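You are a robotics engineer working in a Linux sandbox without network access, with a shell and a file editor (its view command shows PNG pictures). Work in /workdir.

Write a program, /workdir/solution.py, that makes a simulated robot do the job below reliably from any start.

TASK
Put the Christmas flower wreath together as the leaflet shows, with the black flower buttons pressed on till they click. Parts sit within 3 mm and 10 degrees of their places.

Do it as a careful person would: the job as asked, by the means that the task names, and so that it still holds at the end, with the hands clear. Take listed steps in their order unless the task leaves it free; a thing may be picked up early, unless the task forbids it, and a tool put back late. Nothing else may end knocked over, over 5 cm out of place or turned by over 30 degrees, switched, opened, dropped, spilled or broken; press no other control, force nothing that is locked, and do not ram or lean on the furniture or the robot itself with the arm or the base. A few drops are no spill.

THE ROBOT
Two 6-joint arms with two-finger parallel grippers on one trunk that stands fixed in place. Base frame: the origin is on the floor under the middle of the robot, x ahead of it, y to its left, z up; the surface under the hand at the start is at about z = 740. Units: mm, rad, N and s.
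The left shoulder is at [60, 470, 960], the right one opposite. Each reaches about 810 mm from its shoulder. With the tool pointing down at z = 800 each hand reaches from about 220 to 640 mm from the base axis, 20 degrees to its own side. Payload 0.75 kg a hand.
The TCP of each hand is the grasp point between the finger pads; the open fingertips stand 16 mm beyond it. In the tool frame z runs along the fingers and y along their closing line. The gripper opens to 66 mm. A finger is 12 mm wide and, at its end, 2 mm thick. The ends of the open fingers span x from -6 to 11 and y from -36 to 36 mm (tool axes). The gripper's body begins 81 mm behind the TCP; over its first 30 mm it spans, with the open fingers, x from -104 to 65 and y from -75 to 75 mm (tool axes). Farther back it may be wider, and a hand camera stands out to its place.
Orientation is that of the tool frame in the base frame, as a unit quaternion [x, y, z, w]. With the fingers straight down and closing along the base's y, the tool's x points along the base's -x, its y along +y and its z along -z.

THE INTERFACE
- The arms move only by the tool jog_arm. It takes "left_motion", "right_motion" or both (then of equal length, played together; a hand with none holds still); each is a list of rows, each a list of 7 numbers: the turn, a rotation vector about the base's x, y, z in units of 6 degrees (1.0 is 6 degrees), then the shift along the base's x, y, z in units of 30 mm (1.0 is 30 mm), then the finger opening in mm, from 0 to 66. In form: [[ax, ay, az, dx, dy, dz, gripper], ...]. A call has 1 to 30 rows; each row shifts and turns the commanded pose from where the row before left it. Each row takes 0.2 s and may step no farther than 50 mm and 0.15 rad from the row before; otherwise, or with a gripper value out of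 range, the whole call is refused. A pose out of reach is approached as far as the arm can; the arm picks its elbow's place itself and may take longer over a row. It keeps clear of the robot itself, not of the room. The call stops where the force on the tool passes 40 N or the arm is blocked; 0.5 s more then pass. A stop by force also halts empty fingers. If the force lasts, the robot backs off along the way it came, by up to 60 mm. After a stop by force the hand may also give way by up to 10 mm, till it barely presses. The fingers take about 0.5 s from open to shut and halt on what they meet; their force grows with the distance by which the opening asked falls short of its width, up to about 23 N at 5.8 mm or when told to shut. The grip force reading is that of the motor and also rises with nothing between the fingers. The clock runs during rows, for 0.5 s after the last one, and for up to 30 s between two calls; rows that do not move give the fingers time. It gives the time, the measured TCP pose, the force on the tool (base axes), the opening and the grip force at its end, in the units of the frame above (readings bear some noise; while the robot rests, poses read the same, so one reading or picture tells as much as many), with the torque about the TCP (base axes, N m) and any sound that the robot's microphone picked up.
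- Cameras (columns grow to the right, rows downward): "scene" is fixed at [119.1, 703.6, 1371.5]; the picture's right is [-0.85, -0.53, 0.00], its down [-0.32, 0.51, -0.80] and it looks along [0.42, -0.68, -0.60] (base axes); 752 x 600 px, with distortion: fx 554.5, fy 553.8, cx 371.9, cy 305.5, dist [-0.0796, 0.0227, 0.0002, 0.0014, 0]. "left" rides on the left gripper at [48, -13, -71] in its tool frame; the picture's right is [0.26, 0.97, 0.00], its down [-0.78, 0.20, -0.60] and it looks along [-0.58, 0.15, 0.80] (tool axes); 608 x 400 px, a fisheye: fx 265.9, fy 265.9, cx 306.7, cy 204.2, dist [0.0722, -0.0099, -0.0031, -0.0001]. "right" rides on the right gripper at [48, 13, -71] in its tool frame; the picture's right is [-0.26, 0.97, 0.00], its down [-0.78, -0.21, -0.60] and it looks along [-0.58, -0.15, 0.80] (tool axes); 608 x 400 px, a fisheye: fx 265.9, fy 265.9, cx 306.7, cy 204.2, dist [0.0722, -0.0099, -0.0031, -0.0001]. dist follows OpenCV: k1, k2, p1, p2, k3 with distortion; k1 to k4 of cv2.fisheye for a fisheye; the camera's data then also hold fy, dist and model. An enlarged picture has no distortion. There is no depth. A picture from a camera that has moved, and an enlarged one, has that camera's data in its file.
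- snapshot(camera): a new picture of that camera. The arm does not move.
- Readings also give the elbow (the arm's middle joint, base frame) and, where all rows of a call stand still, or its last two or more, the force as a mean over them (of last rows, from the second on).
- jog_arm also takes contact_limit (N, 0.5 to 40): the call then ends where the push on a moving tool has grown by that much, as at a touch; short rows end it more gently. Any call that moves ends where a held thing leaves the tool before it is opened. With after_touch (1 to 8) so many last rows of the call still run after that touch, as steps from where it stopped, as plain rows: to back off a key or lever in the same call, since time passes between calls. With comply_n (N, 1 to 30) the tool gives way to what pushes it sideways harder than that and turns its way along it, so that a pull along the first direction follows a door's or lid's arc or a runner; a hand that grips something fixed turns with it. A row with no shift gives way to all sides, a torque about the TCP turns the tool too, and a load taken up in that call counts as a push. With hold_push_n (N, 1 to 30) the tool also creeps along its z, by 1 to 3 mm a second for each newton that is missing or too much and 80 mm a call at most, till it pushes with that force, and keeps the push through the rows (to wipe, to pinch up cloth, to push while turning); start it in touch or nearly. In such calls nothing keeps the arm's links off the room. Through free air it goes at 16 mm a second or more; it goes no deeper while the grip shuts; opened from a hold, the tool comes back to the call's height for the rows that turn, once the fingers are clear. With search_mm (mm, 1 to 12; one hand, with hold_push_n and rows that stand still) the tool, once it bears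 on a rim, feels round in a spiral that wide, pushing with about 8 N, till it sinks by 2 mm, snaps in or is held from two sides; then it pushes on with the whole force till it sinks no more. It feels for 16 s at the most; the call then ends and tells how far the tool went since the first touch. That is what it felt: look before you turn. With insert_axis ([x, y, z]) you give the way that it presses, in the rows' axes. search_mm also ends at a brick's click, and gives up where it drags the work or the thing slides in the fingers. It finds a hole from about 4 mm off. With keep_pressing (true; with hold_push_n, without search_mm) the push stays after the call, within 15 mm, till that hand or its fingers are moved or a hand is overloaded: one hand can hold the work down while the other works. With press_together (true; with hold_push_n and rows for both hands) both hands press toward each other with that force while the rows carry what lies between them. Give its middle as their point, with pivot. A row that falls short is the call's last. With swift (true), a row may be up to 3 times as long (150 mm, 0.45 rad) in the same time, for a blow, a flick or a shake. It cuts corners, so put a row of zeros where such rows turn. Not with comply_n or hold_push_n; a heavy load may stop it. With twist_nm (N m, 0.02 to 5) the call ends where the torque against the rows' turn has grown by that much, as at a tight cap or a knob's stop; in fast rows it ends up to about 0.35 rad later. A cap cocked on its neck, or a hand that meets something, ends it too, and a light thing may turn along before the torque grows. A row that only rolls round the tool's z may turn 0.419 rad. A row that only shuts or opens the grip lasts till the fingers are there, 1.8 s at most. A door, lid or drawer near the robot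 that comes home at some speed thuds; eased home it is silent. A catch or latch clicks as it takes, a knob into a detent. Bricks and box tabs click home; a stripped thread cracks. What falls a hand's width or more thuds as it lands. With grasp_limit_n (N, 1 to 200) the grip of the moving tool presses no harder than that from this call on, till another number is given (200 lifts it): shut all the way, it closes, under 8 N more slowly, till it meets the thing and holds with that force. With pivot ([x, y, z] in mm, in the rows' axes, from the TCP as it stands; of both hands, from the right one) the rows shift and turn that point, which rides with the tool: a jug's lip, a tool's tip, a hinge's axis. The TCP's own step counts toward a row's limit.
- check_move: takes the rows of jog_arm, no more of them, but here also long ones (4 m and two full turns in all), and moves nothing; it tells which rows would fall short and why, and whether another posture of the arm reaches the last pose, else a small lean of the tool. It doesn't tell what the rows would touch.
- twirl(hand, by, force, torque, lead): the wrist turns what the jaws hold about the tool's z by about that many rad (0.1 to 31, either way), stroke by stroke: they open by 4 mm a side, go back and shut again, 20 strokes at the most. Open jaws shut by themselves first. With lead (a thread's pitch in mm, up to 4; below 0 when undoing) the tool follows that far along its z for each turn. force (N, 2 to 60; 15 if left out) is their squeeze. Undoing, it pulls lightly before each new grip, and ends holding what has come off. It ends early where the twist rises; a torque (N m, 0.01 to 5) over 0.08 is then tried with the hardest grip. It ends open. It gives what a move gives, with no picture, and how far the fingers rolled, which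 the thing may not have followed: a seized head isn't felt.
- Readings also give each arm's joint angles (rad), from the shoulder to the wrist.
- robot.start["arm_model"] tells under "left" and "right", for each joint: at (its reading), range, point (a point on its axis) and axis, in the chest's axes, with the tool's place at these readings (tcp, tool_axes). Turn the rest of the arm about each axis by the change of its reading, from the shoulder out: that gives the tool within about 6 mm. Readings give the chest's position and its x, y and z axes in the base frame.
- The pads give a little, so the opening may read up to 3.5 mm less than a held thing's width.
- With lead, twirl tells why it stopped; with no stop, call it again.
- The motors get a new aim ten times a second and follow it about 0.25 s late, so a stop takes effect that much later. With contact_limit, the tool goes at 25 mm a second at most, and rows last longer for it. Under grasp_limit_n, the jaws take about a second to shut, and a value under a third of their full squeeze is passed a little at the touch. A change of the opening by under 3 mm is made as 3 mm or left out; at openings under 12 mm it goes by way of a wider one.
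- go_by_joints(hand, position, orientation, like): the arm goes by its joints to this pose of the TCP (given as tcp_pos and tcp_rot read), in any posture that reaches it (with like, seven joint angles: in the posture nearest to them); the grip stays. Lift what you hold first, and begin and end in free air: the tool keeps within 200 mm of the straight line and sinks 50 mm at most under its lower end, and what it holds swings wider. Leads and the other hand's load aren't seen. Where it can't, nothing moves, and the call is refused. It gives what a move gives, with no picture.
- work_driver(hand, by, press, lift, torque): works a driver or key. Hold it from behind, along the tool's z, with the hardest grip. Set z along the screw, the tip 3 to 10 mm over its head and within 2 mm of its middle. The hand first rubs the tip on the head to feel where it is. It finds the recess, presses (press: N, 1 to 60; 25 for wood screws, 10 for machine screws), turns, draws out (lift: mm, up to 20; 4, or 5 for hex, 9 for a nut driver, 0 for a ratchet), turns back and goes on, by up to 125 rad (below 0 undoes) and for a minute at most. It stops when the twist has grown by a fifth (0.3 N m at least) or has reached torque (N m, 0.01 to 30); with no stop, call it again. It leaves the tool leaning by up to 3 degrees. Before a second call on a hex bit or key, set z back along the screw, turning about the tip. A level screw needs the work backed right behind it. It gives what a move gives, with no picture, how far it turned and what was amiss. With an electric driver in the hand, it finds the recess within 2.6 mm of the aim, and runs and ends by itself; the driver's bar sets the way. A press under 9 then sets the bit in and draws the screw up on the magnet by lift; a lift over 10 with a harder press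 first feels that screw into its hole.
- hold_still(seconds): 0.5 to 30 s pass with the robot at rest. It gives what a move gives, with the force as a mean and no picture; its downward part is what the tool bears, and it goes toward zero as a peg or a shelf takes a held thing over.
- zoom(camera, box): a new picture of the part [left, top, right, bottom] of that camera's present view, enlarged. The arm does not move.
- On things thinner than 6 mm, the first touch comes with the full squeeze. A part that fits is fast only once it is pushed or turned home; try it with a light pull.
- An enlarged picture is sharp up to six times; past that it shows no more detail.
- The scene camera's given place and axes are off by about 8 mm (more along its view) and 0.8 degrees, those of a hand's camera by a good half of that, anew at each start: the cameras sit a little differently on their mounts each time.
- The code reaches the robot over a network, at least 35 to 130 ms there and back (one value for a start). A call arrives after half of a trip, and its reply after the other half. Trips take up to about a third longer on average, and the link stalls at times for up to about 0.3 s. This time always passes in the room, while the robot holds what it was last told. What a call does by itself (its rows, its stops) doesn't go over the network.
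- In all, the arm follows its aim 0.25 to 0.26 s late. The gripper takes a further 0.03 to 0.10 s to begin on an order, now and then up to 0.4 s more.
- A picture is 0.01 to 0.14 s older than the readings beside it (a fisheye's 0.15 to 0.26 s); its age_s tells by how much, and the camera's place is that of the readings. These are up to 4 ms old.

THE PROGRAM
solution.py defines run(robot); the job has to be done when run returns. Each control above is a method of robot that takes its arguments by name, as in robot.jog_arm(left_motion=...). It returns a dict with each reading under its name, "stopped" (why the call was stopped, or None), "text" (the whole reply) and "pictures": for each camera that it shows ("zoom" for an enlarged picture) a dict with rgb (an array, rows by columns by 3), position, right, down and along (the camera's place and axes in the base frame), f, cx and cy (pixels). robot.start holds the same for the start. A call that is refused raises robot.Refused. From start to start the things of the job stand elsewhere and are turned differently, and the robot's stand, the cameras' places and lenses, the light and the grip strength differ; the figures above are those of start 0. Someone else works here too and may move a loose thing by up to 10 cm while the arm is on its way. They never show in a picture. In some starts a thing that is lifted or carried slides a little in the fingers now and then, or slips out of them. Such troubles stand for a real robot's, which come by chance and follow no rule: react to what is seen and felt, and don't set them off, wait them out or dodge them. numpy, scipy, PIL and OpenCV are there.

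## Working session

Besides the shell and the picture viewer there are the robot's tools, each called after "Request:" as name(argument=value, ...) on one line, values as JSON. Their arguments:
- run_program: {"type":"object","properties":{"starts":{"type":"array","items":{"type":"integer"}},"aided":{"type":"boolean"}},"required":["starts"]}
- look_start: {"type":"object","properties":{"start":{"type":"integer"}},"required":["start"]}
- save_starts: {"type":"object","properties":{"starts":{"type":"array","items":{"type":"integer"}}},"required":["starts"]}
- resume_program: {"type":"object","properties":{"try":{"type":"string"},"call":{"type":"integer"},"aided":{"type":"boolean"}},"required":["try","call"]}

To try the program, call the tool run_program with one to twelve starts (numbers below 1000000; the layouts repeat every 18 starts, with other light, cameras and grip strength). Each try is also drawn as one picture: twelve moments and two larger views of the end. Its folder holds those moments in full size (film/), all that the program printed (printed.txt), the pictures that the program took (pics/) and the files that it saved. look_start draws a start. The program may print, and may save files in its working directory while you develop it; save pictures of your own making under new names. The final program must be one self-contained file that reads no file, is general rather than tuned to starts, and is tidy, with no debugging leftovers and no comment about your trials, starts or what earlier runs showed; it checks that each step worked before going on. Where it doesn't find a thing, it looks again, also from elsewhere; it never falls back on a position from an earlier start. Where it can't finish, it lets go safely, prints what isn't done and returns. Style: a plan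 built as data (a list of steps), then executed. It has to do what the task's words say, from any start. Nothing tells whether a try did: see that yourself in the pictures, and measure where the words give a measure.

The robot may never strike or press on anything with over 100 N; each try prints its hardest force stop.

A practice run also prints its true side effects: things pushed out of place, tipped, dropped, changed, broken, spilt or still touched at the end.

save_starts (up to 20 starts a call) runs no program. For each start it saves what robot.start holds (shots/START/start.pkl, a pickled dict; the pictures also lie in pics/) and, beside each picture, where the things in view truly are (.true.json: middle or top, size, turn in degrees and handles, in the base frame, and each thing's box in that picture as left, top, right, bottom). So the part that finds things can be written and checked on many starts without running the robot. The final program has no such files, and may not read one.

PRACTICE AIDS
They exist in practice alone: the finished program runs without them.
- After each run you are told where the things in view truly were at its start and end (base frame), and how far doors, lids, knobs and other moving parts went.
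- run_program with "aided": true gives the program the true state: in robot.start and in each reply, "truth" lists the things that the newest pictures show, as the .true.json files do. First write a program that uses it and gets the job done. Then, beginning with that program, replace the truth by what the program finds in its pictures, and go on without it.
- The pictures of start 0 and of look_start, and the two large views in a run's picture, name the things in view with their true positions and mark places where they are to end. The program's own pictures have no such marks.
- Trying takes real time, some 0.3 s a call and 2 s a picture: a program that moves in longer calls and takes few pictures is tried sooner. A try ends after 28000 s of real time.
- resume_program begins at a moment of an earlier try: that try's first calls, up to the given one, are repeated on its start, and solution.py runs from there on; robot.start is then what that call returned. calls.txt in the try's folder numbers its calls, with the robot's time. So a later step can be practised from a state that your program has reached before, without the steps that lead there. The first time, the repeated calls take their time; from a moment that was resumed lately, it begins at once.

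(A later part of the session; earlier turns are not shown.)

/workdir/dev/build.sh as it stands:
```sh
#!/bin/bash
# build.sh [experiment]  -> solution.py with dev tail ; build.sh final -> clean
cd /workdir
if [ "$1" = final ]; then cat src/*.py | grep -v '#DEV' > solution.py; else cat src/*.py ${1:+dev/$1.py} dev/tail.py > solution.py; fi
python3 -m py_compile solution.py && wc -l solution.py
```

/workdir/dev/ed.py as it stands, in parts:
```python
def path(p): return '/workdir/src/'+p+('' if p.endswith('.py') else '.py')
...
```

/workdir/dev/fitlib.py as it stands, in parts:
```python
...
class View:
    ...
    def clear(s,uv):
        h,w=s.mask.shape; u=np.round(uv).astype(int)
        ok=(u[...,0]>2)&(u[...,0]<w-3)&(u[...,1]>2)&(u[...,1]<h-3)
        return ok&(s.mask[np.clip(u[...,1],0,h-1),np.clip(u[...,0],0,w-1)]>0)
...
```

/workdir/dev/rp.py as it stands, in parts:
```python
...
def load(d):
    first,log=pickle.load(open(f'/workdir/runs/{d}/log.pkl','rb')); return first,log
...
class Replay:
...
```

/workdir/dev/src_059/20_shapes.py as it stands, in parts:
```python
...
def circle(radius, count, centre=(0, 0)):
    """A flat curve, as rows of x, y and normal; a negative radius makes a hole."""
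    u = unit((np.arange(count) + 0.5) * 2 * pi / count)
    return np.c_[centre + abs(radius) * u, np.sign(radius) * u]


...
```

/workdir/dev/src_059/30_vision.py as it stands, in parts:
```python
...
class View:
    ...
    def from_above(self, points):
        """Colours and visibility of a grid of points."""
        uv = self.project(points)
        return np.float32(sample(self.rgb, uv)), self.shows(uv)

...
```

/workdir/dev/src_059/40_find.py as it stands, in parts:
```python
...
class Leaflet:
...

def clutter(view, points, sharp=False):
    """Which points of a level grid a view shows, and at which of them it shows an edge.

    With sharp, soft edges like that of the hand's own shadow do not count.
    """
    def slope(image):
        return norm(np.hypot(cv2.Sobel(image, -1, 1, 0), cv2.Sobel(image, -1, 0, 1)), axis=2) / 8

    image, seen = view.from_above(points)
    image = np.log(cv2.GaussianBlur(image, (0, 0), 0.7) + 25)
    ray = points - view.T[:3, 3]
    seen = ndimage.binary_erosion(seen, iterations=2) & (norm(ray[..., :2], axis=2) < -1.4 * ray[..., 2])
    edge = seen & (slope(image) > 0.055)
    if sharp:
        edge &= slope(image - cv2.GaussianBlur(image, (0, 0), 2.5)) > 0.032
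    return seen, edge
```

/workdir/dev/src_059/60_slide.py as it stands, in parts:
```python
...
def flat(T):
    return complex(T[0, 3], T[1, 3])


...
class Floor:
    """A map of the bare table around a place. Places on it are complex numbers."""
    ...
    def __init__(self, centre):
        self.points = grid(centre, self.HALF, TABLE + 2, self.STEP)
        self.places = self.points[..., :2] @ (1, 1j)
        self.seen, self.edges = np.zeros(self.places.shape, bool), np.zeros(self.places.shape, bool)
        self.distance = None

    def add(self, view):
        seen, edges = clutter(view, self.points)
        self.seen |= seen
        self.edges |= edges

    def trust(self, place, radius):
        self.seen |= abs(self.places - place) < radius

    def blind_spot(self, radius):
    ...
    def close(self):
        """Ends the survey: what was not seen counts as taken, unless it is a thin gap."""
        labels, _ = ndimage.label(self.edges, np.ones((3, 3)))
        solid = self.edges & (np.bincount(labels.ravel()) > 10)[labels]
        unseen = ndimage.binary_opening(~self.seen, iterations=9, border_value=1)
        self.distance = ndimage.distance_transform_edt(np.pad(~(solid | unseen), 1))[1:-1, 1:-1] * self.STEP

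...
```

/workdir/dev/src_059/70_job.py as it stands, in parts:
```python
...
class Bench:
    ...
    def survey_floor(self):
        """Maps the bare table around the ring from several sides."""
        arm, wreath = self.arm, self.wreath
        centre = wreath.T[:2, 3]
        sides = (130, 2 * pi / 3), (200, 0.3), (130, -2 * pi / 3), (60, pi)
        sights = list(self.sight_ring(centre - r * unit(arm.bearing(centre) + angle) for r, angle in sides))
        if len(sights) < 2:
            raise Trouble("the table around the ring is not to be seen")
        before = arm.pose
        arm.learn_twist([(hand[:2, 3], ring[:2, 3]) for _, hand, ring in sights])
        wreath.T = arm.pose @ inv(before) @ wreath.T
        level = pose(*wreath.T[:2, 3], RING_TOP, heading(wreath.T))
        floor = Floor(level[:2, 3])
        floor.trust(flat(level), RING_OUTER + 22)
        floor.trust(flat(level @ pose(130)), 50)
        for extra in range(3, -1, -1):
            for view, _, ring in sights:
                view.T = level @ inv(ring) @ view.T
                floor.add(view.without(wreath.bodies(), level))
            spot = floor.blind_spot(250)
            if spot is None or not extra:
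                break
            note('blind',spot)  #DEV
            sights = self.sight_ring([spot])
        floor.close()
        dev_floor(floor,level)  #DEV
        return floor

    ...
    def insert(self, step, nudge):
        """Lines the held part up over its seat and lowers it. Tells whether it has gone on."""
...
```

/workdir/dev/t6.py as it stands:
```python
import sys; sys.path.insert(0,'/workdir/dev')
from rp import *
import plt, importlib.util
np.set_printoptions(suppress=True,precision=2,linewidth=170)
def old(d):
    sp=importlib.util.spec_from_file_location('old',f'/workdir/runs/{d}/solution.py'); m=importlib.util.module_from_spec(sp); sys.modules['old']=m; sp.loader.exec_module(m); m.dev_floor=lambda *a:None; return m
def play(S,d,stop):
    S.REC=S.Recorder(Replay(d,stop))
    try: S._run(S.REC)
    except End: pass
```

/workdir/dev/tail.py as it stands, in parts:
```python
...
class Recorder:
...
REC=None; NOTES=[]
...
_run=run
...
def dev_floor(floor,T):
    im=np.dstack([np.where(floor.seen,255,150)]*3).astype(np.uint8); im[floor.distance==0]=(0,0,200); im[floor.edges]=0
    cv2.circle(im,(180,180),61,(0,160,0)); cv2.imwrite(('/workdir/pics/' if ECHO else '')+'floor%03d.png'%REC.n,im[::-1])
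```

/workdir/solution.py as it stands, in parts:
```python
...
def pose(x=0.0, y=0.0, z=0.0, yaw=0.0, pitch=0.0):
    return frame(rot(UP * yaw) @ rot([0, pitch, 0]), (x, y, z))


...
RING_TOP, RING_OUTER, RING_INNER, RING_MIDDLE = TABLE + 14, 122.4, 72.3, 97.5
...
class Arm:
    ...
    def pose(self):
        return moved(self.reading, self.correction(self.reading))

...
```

View /workdir/pics/t31.png

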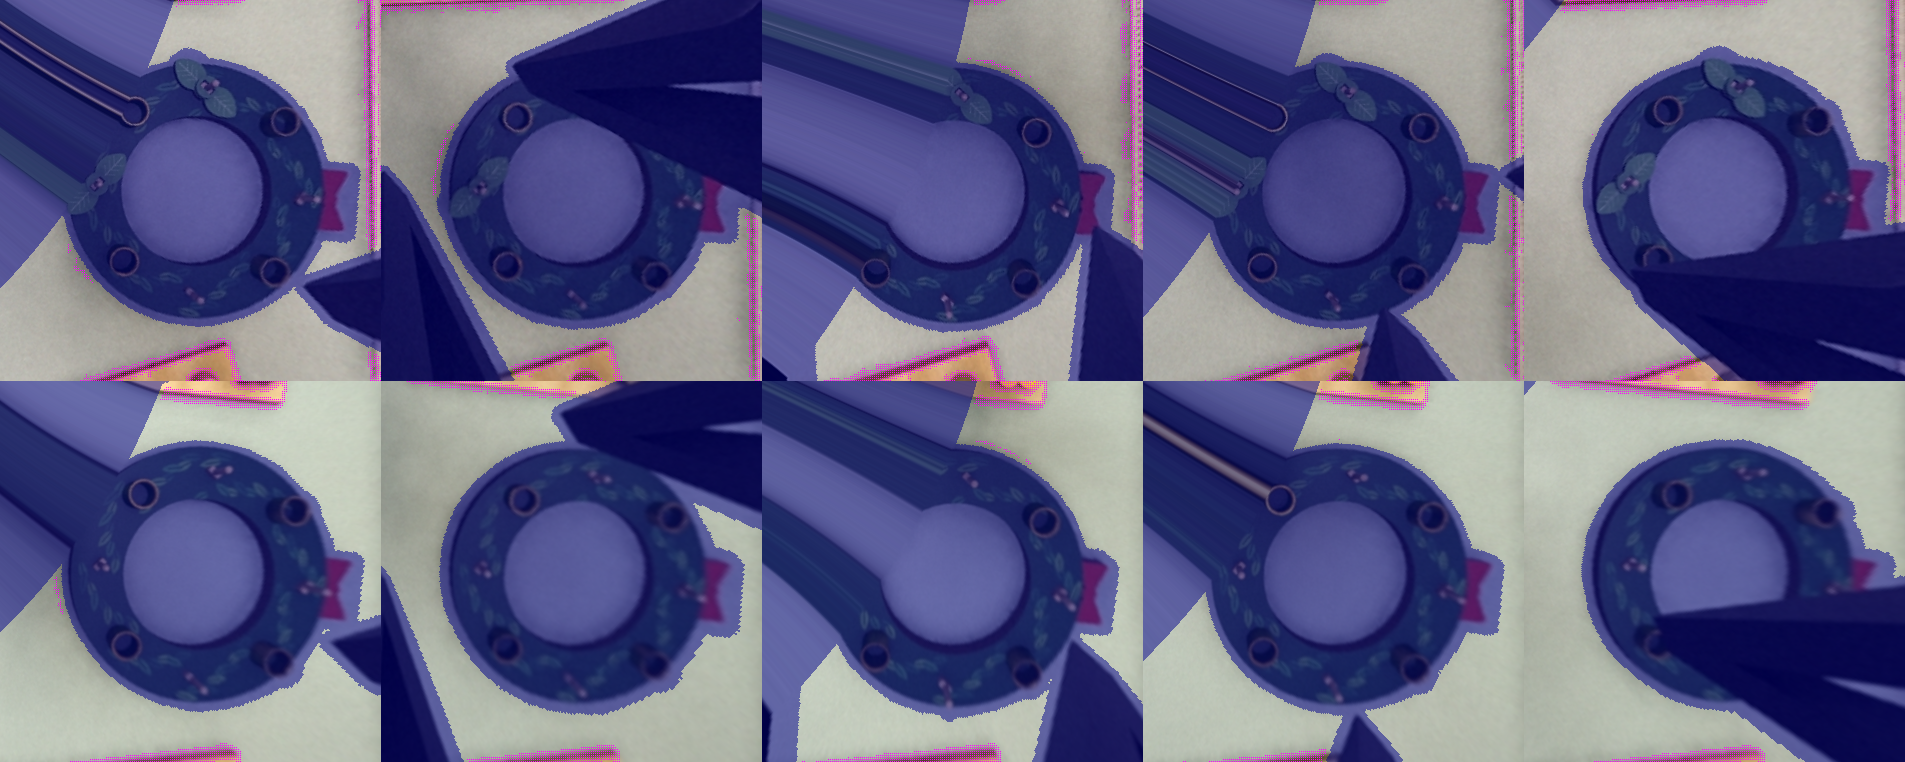

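```bash
cd /workdir; cat > dev/t32.py <<'E'
import sys,time; sys.path.insert(0,'/workdir/dev')
from t6 import *
from scipy import ndimage
d=sys.argv[1]; S=old(d); S.ECHO=False; out=[]
add,close=S.Floor.add,S.Floor.close
def add2(self,view):
    image,_=view.from_above(self.points); seen,_=S.clutter(view,self.points)
    image=np.log(cv2.GaussianBlur(image,(0,0),0.7)+25)
    sl=np.linalg.norm(np.hypot(cv2.Sobel(image,-1,1,0),cv2.Sobel(image,-1,0,1)),axis=2)/8
    self.sl=np.maximum(getattr(self,'sl',0),sl*seen); add(self,view)
def close2(self):
    out.append((S.REC.n,self.sl.astype(np.float16),self.seen.copy(),self.places[180,180])); close(self)
S.Floor.add,S.Floor.close=add2,close2
try: play(S,d,None)
except Exception as e: print(d,repr(e))
pickle.dump(out,open(f'/tmp/sl_{d}.pkl','wb'))
E
cd /tmp; (ls -d /workdir/runs/060* /workdir/runs/058* /workdir/runs/057* /workdir/runs/050* /workdir/runs/054*| sed 's/.*runs.//' | xargs -P 2 -I{} sh -c 'OMP_NUM_THREADS=1 python3 /workdir/dev/t32.py {} > /tmp/o_{}.txt 2>&1'); ls /tmp/sl_*.pkl | wc -l
```

```text
Still running in the background as job /tmp/bash_jobs.1000/b6612a5b2351 (pid 21217).
```

```bash
cd /workdir; cat /tmp/bash_jobs.1000/b6612a5b2351/stdout; grep -h -i "diverg\|error" /tmp/o_*.txt | head; cat > dev/t33.py <<'E'
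import pickle,glob,numpy as np,cv2
from scipy import ndimage
R=np.hypot(*np.meshgrid(*[np.arange(-180,181)*2.0]*2))
rows=[];n=0
for f in sorted(glob.glob('/tmp/sl_*.pkl')):
    for call,sl,seen,c in pickle.load(open(f,'rb')):
        if abs(c.imag)>400: continue
        n+=1; sl=sl.astype(float)
        lab,k=ndimage.label(sl>0.055,np.ones((3,3)))
        for i,box in enumerate(ndimage.find_objects(lab),1):
            m=lab[box]==i
            if m.sum()>10 and R[box][m].min()<170: rows.append((f[8:-4],call,m.sum(),sl[box][m].max(),R[box][m].min(),R[box][m].max()))
print(n,'floors',len(rows),'pieces within 170 mm')
mx=np.array([r[3] for r in rows])
print(np.histogram(mx,[0.055,0.06,0.07,0.08,0.09,0.1,0.12,0.15,0.2,0.3,0.5,2]))
for r in sorted(rows,key=lambda r:r[3]):
    if 0.078<r[3]<0.25: print(r[0],r[1],r[2],'%.3f %.0f %.0f'%r[3:])
weak=[r for r in rows if r[3]<=0.078]; print(len(weak),'weak; r max',np.percentile([r[5] for r in weak],[50,90,100]),'size',np.percentile([r[2] for r in weak],[50,90,100]))
E
python3 dev/t33.py | head -70
```

```text
30
060_start939 RuntimeError('enough')
060_start948 RuntimeError('enough')
278 floors 742 pieces within 170 mm
(array([  3,  37,  83,  52,  24,  10,  18,   2,  16,  53, 444]), array([0.055, 0.06 , 0.07 , 0.08 , 0.09 , 0.1  , 0.12 , 0.15 , 0.2  ,
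       0.3  , 0.5  , 2.   ]))
054_start504 341 35 0.078 131 137
058_start0 65 17 0.078 131 133
060_start948 88 29 0.078 133 137
050_start504 170 39 0.078 132 135
057_start12 146 12 0.078 169 177
050_start517 326 37 0.078 131 135
050_start521 803 13 0.078 133 136
058_start30 163 13 0.078 132 134
050_start516 145 17 0.078 169 175
054_start732 304 25 0.078 131 138
054_start628 117 12 0.078 133 137
058_start16 92 14 0.079 131 134
058_start16 241 11 0.079 168 175
054_start504 666 19 0.079 131 135
057_start8 271 11 0.079 133 141
057_start12 574 14 0.079 131 133
057_start9 108 22 0.079 131 133
054_start504 341 13 0.080 166 172
054_start504 666 24 0.080 162 168
050_start508 94 24 0.080 132 134
060_start939 166 22 0.080 135 141
057_start8 296 33 0.080 131 134
058_start12 250 13 0.080 130 134
057_start12 299 18 0.080 131 133
050_start512 396 32 0.081 166 172
054_start727 1422 11 0.081 168 175
060_start948 114 27 0.081 131 134
057_start12 510 23 0.082 131 133
054_start732 155 19 0.082 131 134
054_start504 766 16 0.082 160 165
054_start727 1422 13 0.082 154 157
057_start7 178 16 0.082 133 144
057_start8 148 12 0.082 131 133
050_start506 169 25 0.082 157 164
058_start30 294 29 0.083 131 137
060_start939 166 26 0.083 134 140
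050_start521 631 13 0.083 132 136
054_start727 267 31 0.083 132 136
060_start948 88 14 0.083 132 134
058_start16 113 17 0.083 131 134
050_start504 360 34 0.083 168 177
054_start732 213 16 0.084 131 137
060_start939 108 25 0.084 132 136
054_start504 879 26 0.084 131 135
050_start513 328 34 0.085 164 175
057_start12 425 22 0.085 131 134
050_start512 271 15 0.085 158 161
057_start7 104 17 0.085 132 134
050_start504 65 16 0.085 132 134
050_start511 740 23 0.086 149 154
054_start504 1021 31 0.086 131 138
057_start8 59 13 0.086 131 134
050_start507 266 17 0.086 167 177
057_start12 331 16 0.087 131 133
050_start516 310 38 0.087 131 137
058_start0 333 17 0.087 131 133
054_start504 879 13 0.087 166 177
050_start508 164 16 0.087 131 134
054_start727 121 19 0.088 132 136
054_start732 59 17 0.088 131 134
054_start513 325 47 0.088 164 177
054_start513 421 68 0.088 158 174
054_start504 1021 12 0.088 159 165
050_start514 909 18 0.088 162 167
058_start30 102 22 0.088 131 135
054_start504 766 32 0.089 135 144
054_start504 470 14 0.089 132 137
```

```bash
cd /workdir; cat >> dev/t33.py <<'E'
print('-----')
for r in sorted(rows,key=lambda r:r[3]):
    if 0.11<r[3]<0.33: print(r[0],r[1],r[2],'%.3f %.0f %.0f'%r[3:])
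pick=[r for r in sorted(rows,key=lambda r:r[3]) if 0.115<r[3]<0.33]; pick=pick[::max(1,len(pick)//20)][:20]
ims=[]
for r in pick:
    sl=[x[1] for x in pickle.load(open(f'/tmp/sl_{r[0]}.pkl','rb')) if x[0]==r[1]][0].astype(float)
    lab,k=ndimage.label(sl>0.055,np.ones((3,3))); mxs=np.r_[0,ndimage.maximum(sl,lab,np.arange(1,k+1))][lab]; size=np.bincount(lab.ravel())[lab]
    im=np.full(sl.shape+(3,),255,np.uint8); big=(lab>0)&(size>10)
    im[big]=(0,0,0); im[big&(mxs<0.33)]=(0,160,0); im[big&(mxs<0.17)]=(0,0,255)
    cv2.circle(im,(180,180),61,(230,200,200)); im=im[::-1].copy(); cv2.putText(im,'%s %d %.2f'%(r[0][:3]+r[0][9:],r[1],r[3]),(105,185),0,0.5,(255,0,0),1); ims.append(im)
while len(ims)%5: ims.append(ims[0]*0)
cv2.imwrite('/workdir/pics/t33.png',np.vstack([np.hstack(ims[i:i+5]) for i in range(0,len(ims),5)]))
E
python3 dev/t33.py | sed -n '/-----/,$p' | paste - - | head -40
```

```text
-----	054_start732 155 111 0.110 165 221
054_start727 1422 34 0.111 165 173	054_start612 489 239 0.113 170 230
057_start12 146 79 0.117 167 187	050_start504 956 155 0.123 166 279
054_start513 722 104 0.128 168 232	057_start12 425 32 0.129 150 161
054_start612 154 187 0.129 168 227	054_start730 1659 433 0.130 158 368
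054_start612 659 179 0.130 168 224	057_start12 574 37 0.131 150 161
057_start12 510 30 0.134 150 159	057_start12 457 31 0.136 150 159
050_start511 988 589 0.136 159 363	050_start512 786 624 0.139 144 373
054_start628 1267 633 0.141 152 368	050_start511 1030 579 0.141 154 363
054_start730 1688 462 0.141 158 368	054_start730 1862 432 0.143 158 368
054_start628 1206 625 0.144 153 367	057_start12 542 39 0.146 149 160
050_start511 841 657 0.147 152 361	054_start730 1543 454 0.152 158 368
057_start9 129 73 0.191 149 187	057_start9 358 241 0.204 148 208
057_start9 429 1099 0.207 161 361	057_start9 379 259 0.224 148 208
057_start9 216 31 0.234 150 159	058_start0 333 277 0.266 148 209
050_start517 179 157 0.269 169 225	054_start730 1833 1337 0.273 134 395
058_start0 364 239 0.276 149 207	054_start730 1659 875 0.281 134 395
054_start730 1862 878 0.287 134 395	054_start730 1572 1408 0.288 134 395
054_start730 1717 1342 0.288 134 394	054_start730 1543 895 0.290 134 394
054_start613 979 751 0.290 134 357	054_start730 1601 1342 0.292 134 395
054_start730 1804 1351 0.298 134 395	054_start730 1746 1331 0.303 134 393
054_start730 1630 1343 0.305 134 391	054_start730 1688 867 0.308 134 393
054_start730 1891 1352 0.313 134 395	054_start730 1775 1383 0.315 134 395
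054_start730 1514 1295 0.320 134 395	
```

View /workdir/pics/t33.png

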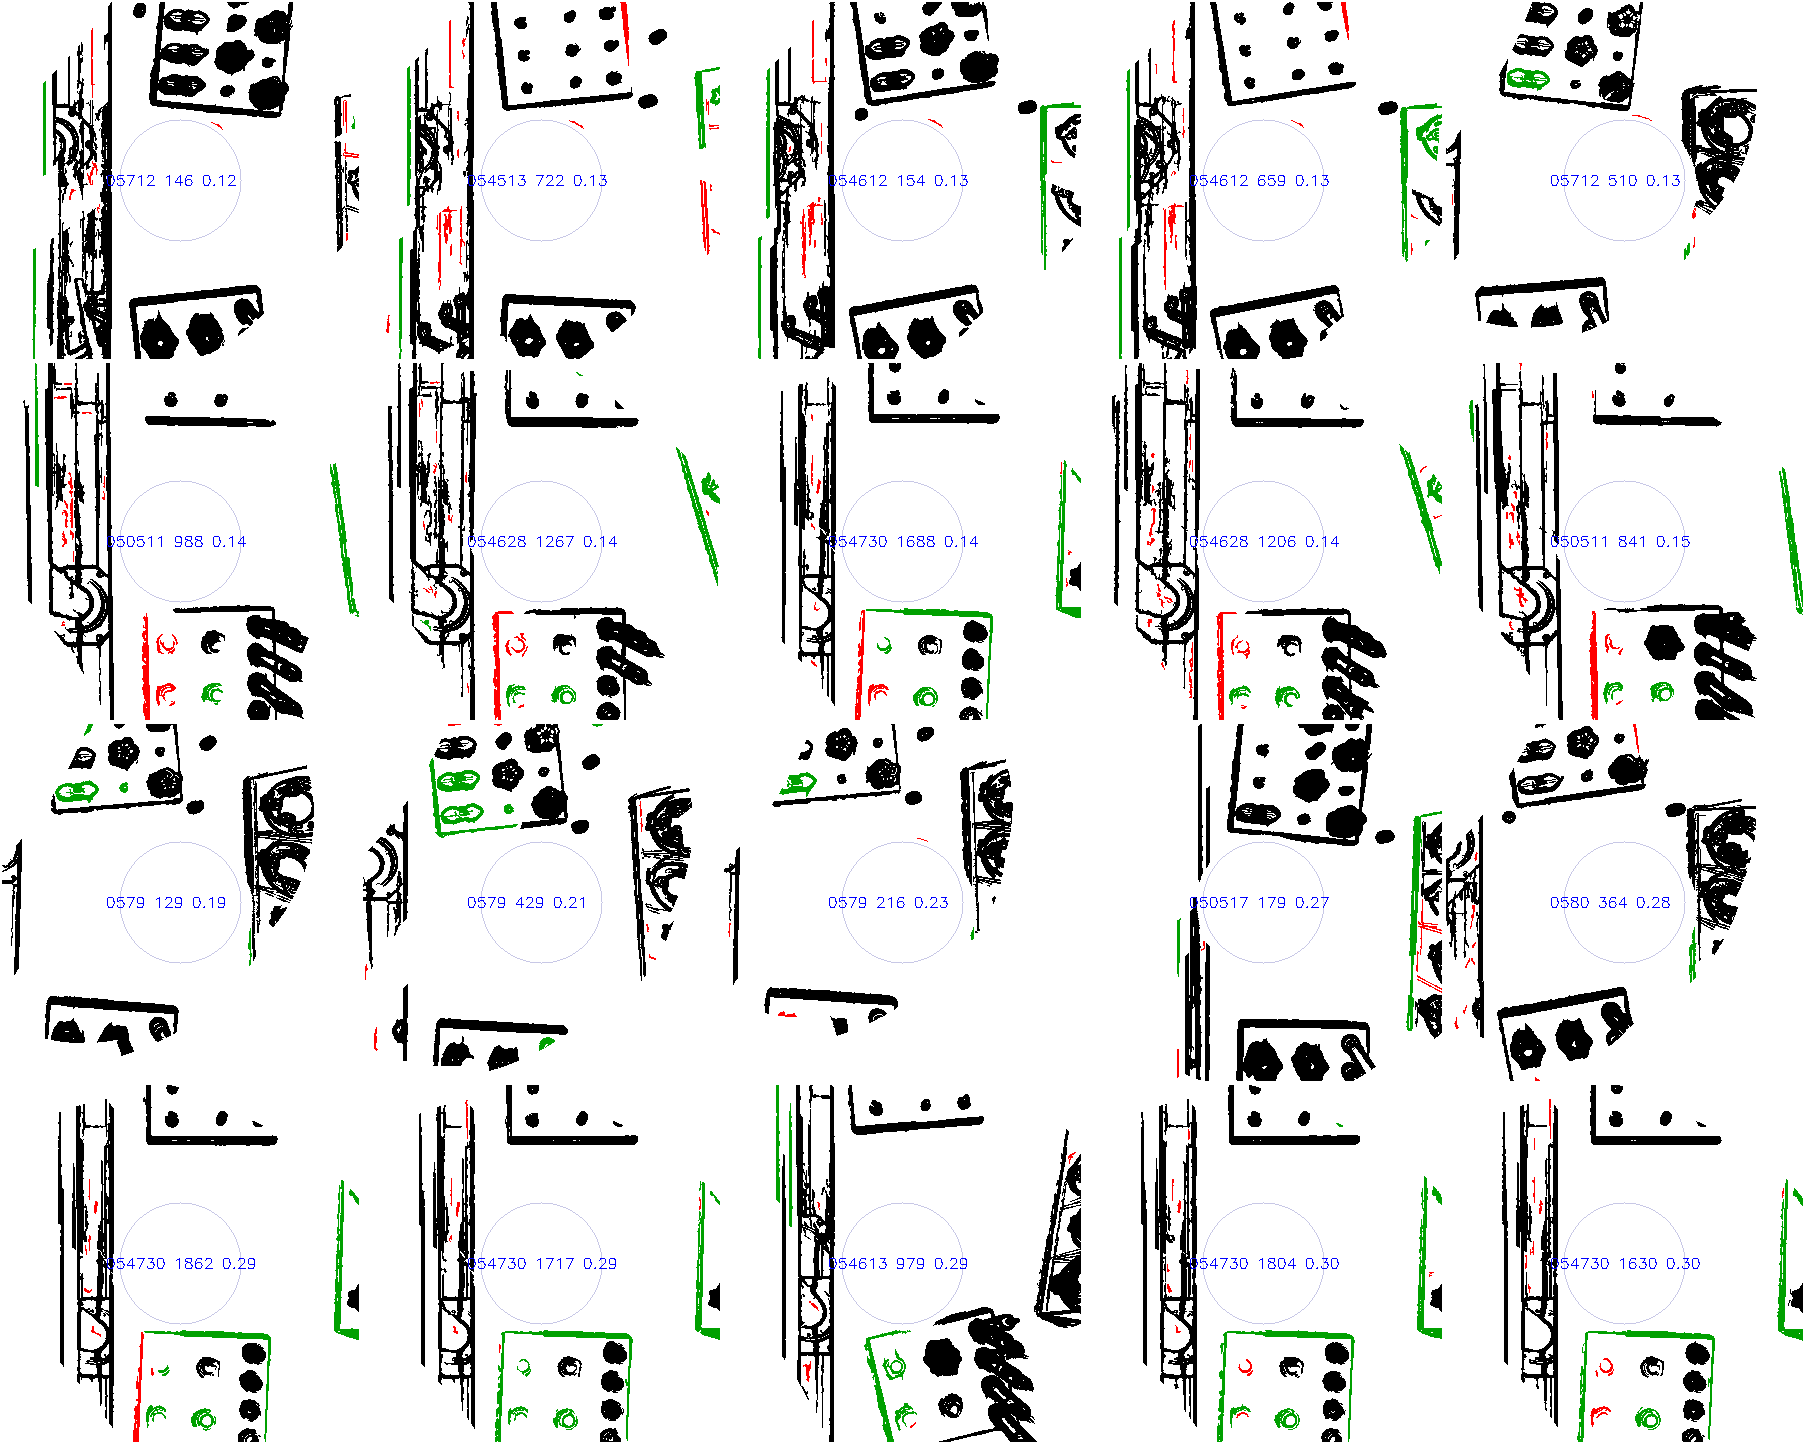

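```bash
cd /workdir; cat > dev/t34.py <<'E'
exec(open('/workdir/dev/t33.py').read().split("print(n,")[0])
ins=[r for r in rows if r[5]<150]
print(len(ins),'pieces wholly within 150 mm; strength percentiles',np.percentile([r[3] for r in ins],[50,90,99,100]),'outer radius',np.percentile([r[5] for r in ins],[50,90,99,100]))
for r in ins:
    if r[3]>0.11: print(r)
print('small pieces reaching beyond 150')
sm=[r for r in rows if r[5]>=150 and r[2]<120]
print(len(sm)); 
for r in sorted(sm,key=lambda r:r[3]):
    if r[3]>0.095 or r[5]>180 or r[4]<148: print(r[0],r[1],r[2],'%.3f %.0f %.0f'%r[3:])
E
python3 dev/t34.py | paste - - | cut -c1-200
```

```text
154 pieces wholly within 150 mm; strength percentiles [0.07589722 0.08952026 0.24320129 0.47998047] outer radius [135.3587823  139.55214064 143.8705144  144.36065946]	('050_start512', 786, np.int64(10
('054_start732', 1255, np.int64(14), np.float64(0.47998046875), np.float64(136.13228860193308), np.float64(139.74262055650738))	small pieces reaching beyond 150
66	050_start517 179 18 0.059 141 157
054_start727 1261 22 0.063 168 192	054_start732 453 90 0.092 165 201
054_start504 1021 36 0.094 166 186	050_start512 271 26 0.095 156 166
054_start504 879 20 0.096 153 158	050_start513 734 20 0.096 166 173
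050_start516 684 117 0.097 167 232	054_start732 453 19 0.098 156 167
058_start0 228 90 0.099 163 208	054_start727 1540 21 0.101 160 166
054_start513 163 33 0.101 164 171	054_start612 489 72 0.101 163 182
057_start7 178 45 0.104 169 180	054_start727 537 50 0.104 165 176
050_start519 525 54 0.107 165 179	054_start732 155 111 0.110 165 221
054_start727 1422 34 0.111 165 173	057_start12 146 79 0.117 167 187
054_start513 722 104 0.128 168 232	057_start12 425 32 0.129 150 161
057_start12 574 37 0.131 150 161	057_start12 510 30 0.134 150 159
057_start12 457 31 0.136 150 159	057_start12 542 39 0.146 149 160
057_start9 129 73 0.191 149 187	057_start9 216 31 0.234 150 159
057_start9 407 110 0.417 169 190	054_start732 936 117 0.491 160 183
050_start506 169 115 0.508 160 182	
```

```bash
cd /workdir; grep -n "clutter\|trust\|\.edges" src/60_slide.py src/70_job.py dev/tail.py | cut -c1-170; python3 - <<'E'
def edit(p,*pairs):
    s=open(p).read()
    for a,b in pairs:
        assert s.count(a)==1,a
        s=s.replace(a,b)
    open(p,'w').write(s)
edit('src/40_find.py',
('''def clutter(view, points, sharp=False):
    """Which points of a level grid a view shows, and at which of them it shows an edge.
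''','''def clutter(view, points, sharp=False, least=0.055):
    """Which points of a level grid a view shows, and at which of them it shows an edge of the least strength.
'''),
('edge = seen & (slope(image) > 0.055)','edge = seen & (slope(image) > least)'))
edit('src/60_slide.py',
('''        self.seen, self.edges = np.zeros(self.places.shape, bool), np.zeros(self.places.shape, bool)
''','''        self.seen, self.shaded, self.edges, self.sure = np.zeros((4, *self.places.shape), bool)
'''),
('''    def add(self, view):
        seen, edges = clutter(view, self.points)
        self.seen |= seen
        self.edges |= edges

    def trust(self, place, radius):
        self.seen |= abs(self.places - place) < radius
''','''    def add_ring(self, T):
        """The ring hides the table around it, and its shade makes faint edges there."""
        self.shaded = (abs(self.places - flat(T)) < RING_OUTER + 22) | (abs(self.places - flat(T @ pose(130))) < 50)
        self.seen |= self.shaded

    def add(self, view):
        seen, edges = clutter(view, self.points)
        self.seen |= seen
        self.edges |= edges
        self.sure |= edges & ~self.shaded | clutter(view, self.points, least=0.15)[1]
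'''),
('''        solid = self.edges & (np.bincount(labels.ravel()) > 10)[labels]
''','''        solid = self.edges & (np.bincount(labels.ravel(), self.sure.ravel()) > 10)[labels]
'''))
edit('src/70_job.py',
('''        floor.trust(flat(level), RING_OUTER + 22)
        floor.trust(flat(level @ pose(130)), 50)
''','''        floor.add_ring(level)
'''))
E
sed -i 's/im\[floor.edges\]=0$/im[floor.edges]=(0,200,255); im[floor.edges\&(floor.distance==0)]=0/' dev/tail.py
dev/build.sh x10
cat > dev/t35.py <<'E'
import sys,time; sys.path.insert(0,'/workdir/dev')
from t6 import *
import solution as N
import os
ims=[]
for d,call in (('060_start939',108),('060_start948',62)):
    N.REC=N.Recorder(Replay(d,call+1)); N.NOTES.clear()
    try: N._run(N.REC)
    except End: pass
    print(d,*[n for n in N.NOTES if 'slides' in n or 'plan' in n],sep='\n')
    ims.append(cv2.resize(cv2.imread('floor%03d.png'%call),None,fx=1.6,fy=1.6,interpolation=0))
cv2.imwrite('/workdir/pics/t35.png',np.hstack(ims))
E
cd /tmp; python3 /workdir/dev/t35.py 2>&1 | tail -12
```

```text
src/60_slide.py:27:        self.seen, self.edges = np.zeros(self.places.shape, bool), np.zeros(self.places.shape, bool)
src/60_slide.py:31:        seen, edges = clutter(view, self.points)
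src/60_slide.py:33:        self.edges |= edges
src/60_slide.py:35:    def trust(self, place, radius):
src/60_slide.py:46:        labels, _ = ndimage.label(self.edges, np.ones((3, 3)))
src/60_slide.py:47:        solid = self.edges & (np.bincount(labels.ravel()) > 10)[labels]
src/70_job.py:182:        floor.trust(flat(level), RING_OUTER + 22)
src/70_job.py:183:        floor.trust(flat(level @ pose(130)), 50)
src/70_job.py:401:            self.rubble = [(x, y, 0, z + 5) for x, y, z in points[clutter(around, points, sharp=True)[1]][::3]]
dev/tail.py:43:    im=np.dstack([np.where(floor.seen,255,150)]*3).astype(np.uint8); im[floor.distance==0]=(0,0,200); im[floor.edges]=0
2205 solution.py
060_start939
[108 156] slides -32.25 0 7 3511 3375
[108 156] plan 0.00 -27.35 left [-130.51   30.85   -2.09]
060_start948
[62 86] slides -28.79 0 7 2110 2093
[62 86] plan 0.00 -24.75 right [-115.74   27.35    0.  ]
```

View /workdir/pics/t35.png

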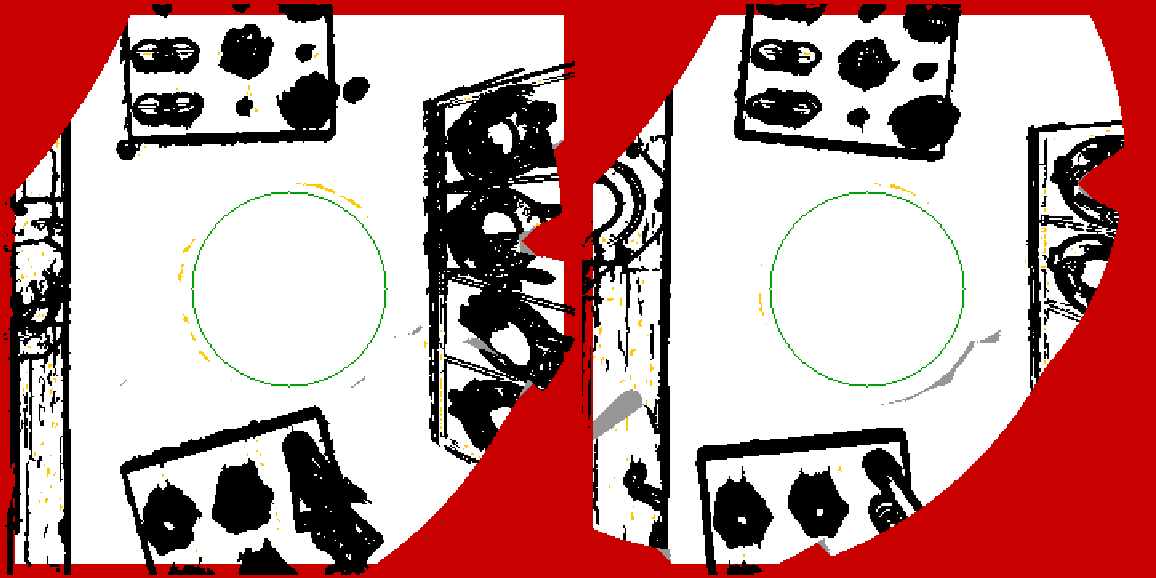

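```bash
cd /workdir; dev/build.sh
```

```text
2194 solution.py
```

Request:
run_program(starts=[939,948,942,951])

```text
start 939: the program ran to its end; ended at 1138 s after 797 calls; force stops 0; side effects: none; picture: runs/061_start939/film.png
truly, at the start (base frame, mm): wreath ring middle [518.0, 57.0, 759.0], turned 86.0 degrees; wooden leaf pair middle [347.0, 469.0, 760.0], turned -178.0 degrees; pink wooden flower middle [519.0, 412.0, 760.0], turned 92.0 degrees; holly collar middle [359.0, -216.0, 761.0], turned 137.0 degrees; red battery candle middle [517.0, -133.0, 794.0], turned 107.0 degrees; wooden leaf pair middle [349.0, 405.0, 760.0], turned -178.0 degrees; orange wooden flower middle [440.0, 473.0, 760.0], turned 117.0 degrees; holly collar middle [388.0, -312.0, 761.0], turned 137.0 degrees; red battery candle middle [533.0, -187.0, 794.0], turned 107.0 degrees; wooden leaf pair middle [351.0, 341.0, 760.0], turned -178.0 degrees; teal wooden flower middle [444.0, 345.0, 760.0], turned 142.0 degrees; holly collar middle [445.0, -190.0, 761.0], turned 137.0 degrees; red battery candle middle [549.0, -240.0, 794.0], turned 107.0 degrees; wooden leaf pair middle [353.0, 277.0, 760.0], turned -178.0 degrees; yellow wooden flower middle [521.0, 283.0, 760.0], turned 167.0 degrees; holly collar middle [474.0, -286.0, 761.0], turned 137.0 degrees
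truly, at the end (base frame, mm): wreath ring middle [374.0, 25.0, 759.0], turned -161.0 degrees; wooden leaf pair middle [409.0, -78.0, 758.0], turned 160.0 degrees; pink wooden flower middle [346.0, 105.0, 766.0], turned -107.0 degrees; holly collar middle [335.0, -72.0, 759.0], turned -117.0 degrees; red battery candle middle [335.0, -72.0, 801.0], turned 172.0 degrees; wooden leaf pair middle [286.0, -16.0, 758.0], turned -111.0 degrees; orange wooden flower middle [284.0, -17.0, 766.0], turned -162.0 degrees; holly collar middle [465.0, -28.0, 759.0], turned -146.0 degrees; red battery candle middle [291.0, 58.0, 801.0], turned 141.0 degrees; wooden leaf pair middle [470.0, 46.0, 758.0], turned 69.0 degrees; teal wooden flower middle [407.0, -77.0, 766.0], turned 145.0 degrees; holly collar middle [421.0, 102.0, 759.0], turned 64.0 degrees; red battery candle middle [465.0, -29.0, 801.0], turned 111.0 degrees; wooden leaf pair middle [347.0, 107.0, 758.0], turned -22.0 degrees; yellow wooden flower middle [470.0, 48.0, 766.0], turned 91.0 degrees; holly collar middle [291.0, 58.0, 759.0], turned 33.0 degrees
The wreath is complete.

start 948: the program ran to its end; ended at 1393 s after 977 calls; force stops 0; side effects: none; picture: runs/061_start948/film.png
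truly, at the start (base frame, mm): wreath ring middle [540.0, -39.0, 759.0], turned 84.0 degrees; wooden leaf pair middle [432.0, 373.0, 760.0], turned 175.0 degrees; pink wooden flower middle [595.0, 295.0, 760.0], turned 85.0 degrees; holly collar middle [373.0, -304.0, 761.0], turned 127.0 degrees; red battery candle middle [543.0, -250.0, 794.0], turned 97.0 degrees; wooden leaf pair middle [426.0, 309.0, 760.0], turned 175.0 degrees; orange wooden flower middle [525.0, 365.0, 760.0], turned 110.0 degrees; holly collar middle [384.0, -403.0, 761.0], turned 127.0 degrees; red battery candle middle [549.0, -306.0, 794.0], turned 97.0 degrees; wooden leaf pair middle [420.0, 245.0, 760.0], turned 175.0 degrees; teal wooden flower middle [512.0, 238.0, 760.0], turned 135.0 degrees; holly collar middle [462.0, -294.0, 761.0], turned 127.0 degrees; red battery candle middle [556.0, -361.0, 794.0], turned 97.0 degrees; wooden leaf pair middle [414.0, 182.0, 760.0], turned 175.0 degrees; yellow wooden flower middle [581.0, 166.0, 760.0], turned 160.0 degrees; holly collar middle [474.0, -393.0, 761.0], turned 127.0 degrees
truly, at the end (base frame, mm): wreath ring middle [433.0, -94.0, 759.0], turned 51.0 degrees; wooden leaf pair middle [485.0, -12.0, 758.0], turned 101.0 degrees; pink wooden flower middle [499.0, -149.0, 766.0], turned -111.0 degrees; holly collar middle [521.0, -76.0, 759.0], turned 66.0 degrees; red battery candle middle [328.0, -98.0, 801.0], turned 59.0 degrees; wooden leaf pair middle [349.0, -26.0, 758.0], turned 11.0 degrees; orange wooden flower middle [486.0, -10.0, 766.0], turned 51.0 degrees; holly collar middle [414.0, 9.0, 759.0], turned -23.0 degrees; red battery candle middle [435.0, -184.0, 801.0], turned 134.0 degrees; wooden leaf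 pair middle [500.0, -148.0, 758.0], turned -169.0 degrees; teal wooden flower middle [350.0, -26.0, 766.0], turned -2.0 degrees; holly collar middle [435.0, -183.0, 759.0], turned 156.0 degrees; red battery candle middle [414.0, 10.0, 801.0], turned 104.0 degrees; wooden leaf pair middle [363.0, -163.0, 758.0], turned -79.0 degrees; yellow wooden flower middle [364.0, -164.0, 766.0], turned -57.0 degrees; holly collar middle [328.0, -97.0, 759.0], turned 126.0 degrees
Setback: what looked like a button is none.
The wreath is complete.

start 942: the program ran to its end; ended at 1632 s after 1110 calls; force stops 0; side effects: none; picture: runs/061_start942/film.png
truly, at the start (base frame, mm): wreath ring middle [441.0, 91.0, 759.0], turned -88.0 degrees; wooden leaf pair middle [318.0, 514.0, 760.0], turned 179.0 degrees; pink wooden flower middle [487.0, 449.0, 760.0], turned 89.0 degrees; holly collar middle [363.0, -131.0, 761.0], turned 118.0 degrees; red battery candle middle [540.0, -105.0, 794.0], turned 88.0 degrees; wooden leaf pair middle [317.0, 450.0, 760.0], turned 179.0 degrees; orange wooden flower middle [411.0, 514.0, 760.0], turned 114.0 degrees; holly collar middle [359.0, -231.0, 761.0], turned 118.0 degrees; red battery candle middle [537.0, -161.0, 794.0], turned 88.0 degrees; wooden leaf pair middle [316.0, 386.0, 760.0], turned 179.0 degrees; teal wooden flower middle [408.0, 385.0, 760.0], turned 139.0 degrees; holly collar middle [453.0, -135.0, 761.0], turned 118.0 degrees; red battery candle middle [535.0, -217.0, 794.0], turned 88.0 degrees; wooden leaf pair middle [314.0, 322.0, 760.0], turned 179.0 degrees; yellow wooden flower middle [483.0, 319.0, 760.0], turned 164.0 degrees; holly collar middle [449.0, -235.0, 761.0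], turned 118.0 degrees
truly, at the end (base frame, mm): wreath ring middle [395.0, 93.0, 759.0], turned 133.0 degrees; wooden leaf pair middle [457.0, 152.0, 758.0], turned -86.0 degrees; pink wooden flower middle [455.0, 151.0, 766.0], turned -174.0 degrees; holly collar middle [390.0, 183.0, 759.0], turned -32.0 degrees; red battery candle middle [290.0, 89.0, 801.0], turned 130.0 degrees; wooden leaf pair middle [452.0, 15.0, 758.0], turned 3.0 degrees; orange wooden flower middle [320.0, 155.0, 766.0], turned -81.0 degrees; holly collar middle [383.0, -11.0, 759.0], turned 148.0 degrees; red battery candle middle [483.0, 82.0, 801.0], turned -142.0 degrees; wooden leaf pair middle [316.0, 20.0, 758.0], turned -87.0 degrees; teal wooden flower middle [314.0, 18.0, 766.0], turned -138.0 degrees; holly collar middle [483.0, 82.0, 759.0], turned -121.0 degrees; red battery candle middle [383.0, -11.0, 801.0], turned -126.0 degrees; wooden leaf pair middle [320.0, 156.0, 758.0], turned -177.0 degrees; yellow wooden flower middle [454.0, 16.0, 766.0], turned 25.0 degrees; holly collar middle [290.0, 89.0, 759.0], turned 58.0 degrees
Setback: the hand does not get down far enough.
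Setback: the hand does not get down far enough.
Setback: the hand does not get down far enough.
Setback: the hand does not get down far enough.
Setback: the hand does not get down far enough.
The wreath is complete.

start 951: the program ran to its end; ended at 1644 s after 1111 calls; force stops 0; side effects: none; picture: runs/061_start951/film.png
truly, at the start (base frame, mm): wreath ring middle [438.0, 117.0, 759.0], turned -177.0 degrees; wooden leaf pair middle [358.0, 517.0, 760.0], turned -178.0 degrees; pink wooden flower middle [530.0, 461.0, 760.0], turned 92.0 degrees; holly collar middle [358.0, -123.0, 761.0], turned 109.0 degrees; red battery candle middle [537.0, -122.0, 794.0], turned 79.0 degrees; wooden leaf pair middle [361.0, 453.0, 760.0], turned -178.0 degrees; orange wooden flower middle [451.0, 522.0, 760.0], turned 117.0 degrees; holly collar middle [340.0, -221.0, 761.0], turned 109.0 degrees; red battery candle middle [526.0, -177.0, 794.0], turned 79.0 degrees; wooden leaf pair middle [363.0, 389.0, 760.0], turned -178.0 degrees; teal wooden flower middle [456.0, 394.0, 760.0], turned 142.0 degrees; holly collar middle [447.0, -140.0, 761.0], turned 109.0 degrees; red battery candle middle [516.0, -232.0, 794.0], turned 79.0 degrees; wooden leaf pair middle [365.0, 325.0, 760.0], turned -178.0 degrees; yellow wooden flower middle [534.0, 332.0, 760.0], turned 167.0 degrees; holly collar middle [428.0, -238.0, 761.0], turned 109.0 degrees
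truly, at the end (base frame, mm): wreath ring middle [395.0, 98.0, 759.0], turned 140.0 degrees; wooden leaf pair middle [451.0, 163.0, 758.0], turned 100.0 degrees; pink wooden flower middle [449.0, 163.0, 766.0], turned -166.0 degrees; holly collar middle [380.0, 186.0, 759.0], turned -26.0 degrees; red battery candle middle [292.0, 81.0, 801.0], turned 115.0 degrees; wooden leaf pair middle [314.0, 152.0, 758.0], turned 9.0 degrees; orange wooden flower middle [313.0, 153.0, 766.0], turned 141.0 degrees; holly collar middle [397.0, -7.0, 759.0], turned 154.0 degrees; red battery candle middle [485.0, 97.0, 801.0], turned -79.0 degrees; wooden leaf pair middle [326.0, 15.0, 758.0], turned -80.0 degrees; teal wooden flower middle [325.0, 17.0, 766.0], turned 86.0 degrees; holly collar middle [485.0, 97.0, 759.0], turned -116.0 degrees; red battery candle middle [380.0, 186.0, 801.0], turned -94.0 degrees; wooden leaf pair middle [462.0, 27.0, 758.0], turned -170.0 degrees; yellow wooden flower middle [461.0, 27.0, 766.0], turned 176.0 degrees; holly collar middle [292.0, 81.0, 759.0], turned 65.0 degrees
The wreath is complete.
```

```bash
cd /workdir; grep -B7 "TROUBLE" runs/061_start942/notes.txt | cut -c1-150; grep -c bears runs/061_start9*/notes.txt runs/050*/notes.txt
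```

```text
[363 509] found button None [413.   273.09 737.39   0.02  -0.02   0.14] 0.90
[364 509] ways [ 0.74  0.74  0.74  0.74  0.74  0.74  0.75  0.75  0.46  0.46  0.46  0.46  1.    1.    1.    1.    1.    1.    1.    1.   -1.   -1.   -1
[364 509] see [412.59 273.51 740.56  -0.23  -0.9   -3.75] 0.75 [0.08 0.09 0.3  0.01 0.01 0.09]
[364 509] pose cost 6.40 None
[365 514] land [ 1.7   0.2   4.25  2.45 -3.47  2.18] [ 1.09  0.6   1.8   2.58 -5.09  0.65]
[366 516] land [ 0.53  0.56  4.16  0.29 -1.64  2.15] [ 1.77  0.68  3.5   3.55 -6.48  1.53]
[366 516] bears 4.16
[366 516] TROUBLE the hand does not get down far enough
--
[455 647] found button None [412.96 273.32 737.45   0.    -0.03  -0.31] 0.96
[456 647] ways [ 0.79  0.79  0.79  0.79  0.79  0.79  0.78  0.79  0.5   0.48  0.48  0.48  1.    1.    1.    1.    1.    1.    1.    1.   -1.   -1.   -1
[456 647] see [412.75 273.72 740.11  -0.61  -0.84  -3.85] 0.79 [0.08 0.08 0.29 0.01 0.01 0.08]
[456 647] pose cost 8.65 None
[457 652] land [ 0.81  0.56  4.61 -2.86 -0.31  4.02] [ 0.8   0.54  2.09  1.43 -6.29  0.72]
[458 655] land [ 1.39 -1.11  4.48  3.44 -3.83  4.11] [ 1.13  0.77  3.94  0.29 -6.41  2.33]
[458 655] bears 4.48
[458 655] TROUBLE the hand does not get down far enough
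--
[478 681] found button None [412.97 273.28 737.64   0.01  -0.04  -0.15] 0.91
[479 681] ways [ 0.74  0.73  0.74  0.74  0.74  0.74  0.74  0.74  0.45  0.45  0.45  0.45  1.    1.    1.    1.    1.    1.    1.    1.   -1.   -1.   -1
[479 681] see [412.77 273.6  740.41  -0.25  -0.83  -4.05] 0.74 [0.08 0.09 0.31 0.01 0.01 0.09]
[479 681] pose cost 9.98 None
[480 686] land [-0.09  0.1   4.19  3.97  0.7  -1.22] [ 1.68  0.32  2.09  1.66 -7.95  3.98]
[481 688] land [ 0.24  0.51  4.17 -1.88 -1.75  1.37] [ 1.65  0.36  3.77  3.25 -7.67  3.49]
[481 688] bears 4.17
[481 688] TROUBLE the hand does not get down far enough
--
[501 715] found button None [413.04 273.48 737.27   0.05   0.01  -0.59] 0.92
[502 715] ways [ 0.75  0.77  0.76  0.77  0.76  0.75  0.75  0.75  0.47  0.48  0.48  0.47  1.    1.    1.    1.    1.    1.    1.    1.   -1.   -1.   -1
[502 715] see [412.59 273.85 740.22  -0.18  -0.86  -7.65] 0.77 [0.08 0.08 0.28 0.01 0.01 0.09]
[502 715] pose cost 9.32 None
[503 719] land [ 0.81 -0.43  4.31 -1.11 -0.21 -0.56] [ 1.75  0.57  2.09  2.5  -8.37  4.04]
[504 722] land [ 0.49 -0.29  4.21 -1.18 -0.17  5.72] [ 2.07  0.39  3.82  2.06 -8.45  3.81]
[504 722] bears 4.21
[504 722] TROUBLE the hand does not get down far enough
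--
[524 749] found button None [412.92 273.04 737.11   0.03  -0.05  -0.11] 0.87
[525 749] ways [ 0.69  0.69  0.69  0.69  0.69  0.69  0.69  0.69  0.44  0.44  0.44  0.44  1.    1.    1.    1.    1.    1.    1.    1.   -1.   -1.   -1
[525 749] see [412.27 272.99 740.64   0.1   -0.82  -0.69] 0.69 [0.09 0.08 0.33 0.01 0.01 0.08]
[525 749] pose cost 11.02 None
[526 753] land [-0.88 -0.44  3.7  -0.06 -0.64 -4.05] [ 2.27  0.28  2.09  1.58 -8.52  6.1 ]
[527 756] land [0.2  0.56 3.99 4.28 0.17 1.95] [ 1.91  0.1   3.57  1.56 -8.78  4.48]
[527 756] bears 3.99
[527 756] TROUBLE the hand does not get down far enough
runs/061_start939/notes.txt:0
runs/061_start942/notes.txt:5
runs/061_start948/notes.txt:0
runs/061_start951/notes.txt:0
runs/050_start504/notes.txt:0
runs/050_start506/notes.txt:0
runs/050_start507/notes.txt:0
runs/050_start508/notes.txt:1
runs/050_start511/notes.txt:0
runs/050_start512/notes.txt:0
runs/050_start513/notes.txt:0
runs/050_start514/notes.txt:1
runs/050_start516/notes.txt:0
runs/050_start517/notes.txt:2
runs/050_start519/notes.txt:2
runs/050_start521/notes.txt:2
```

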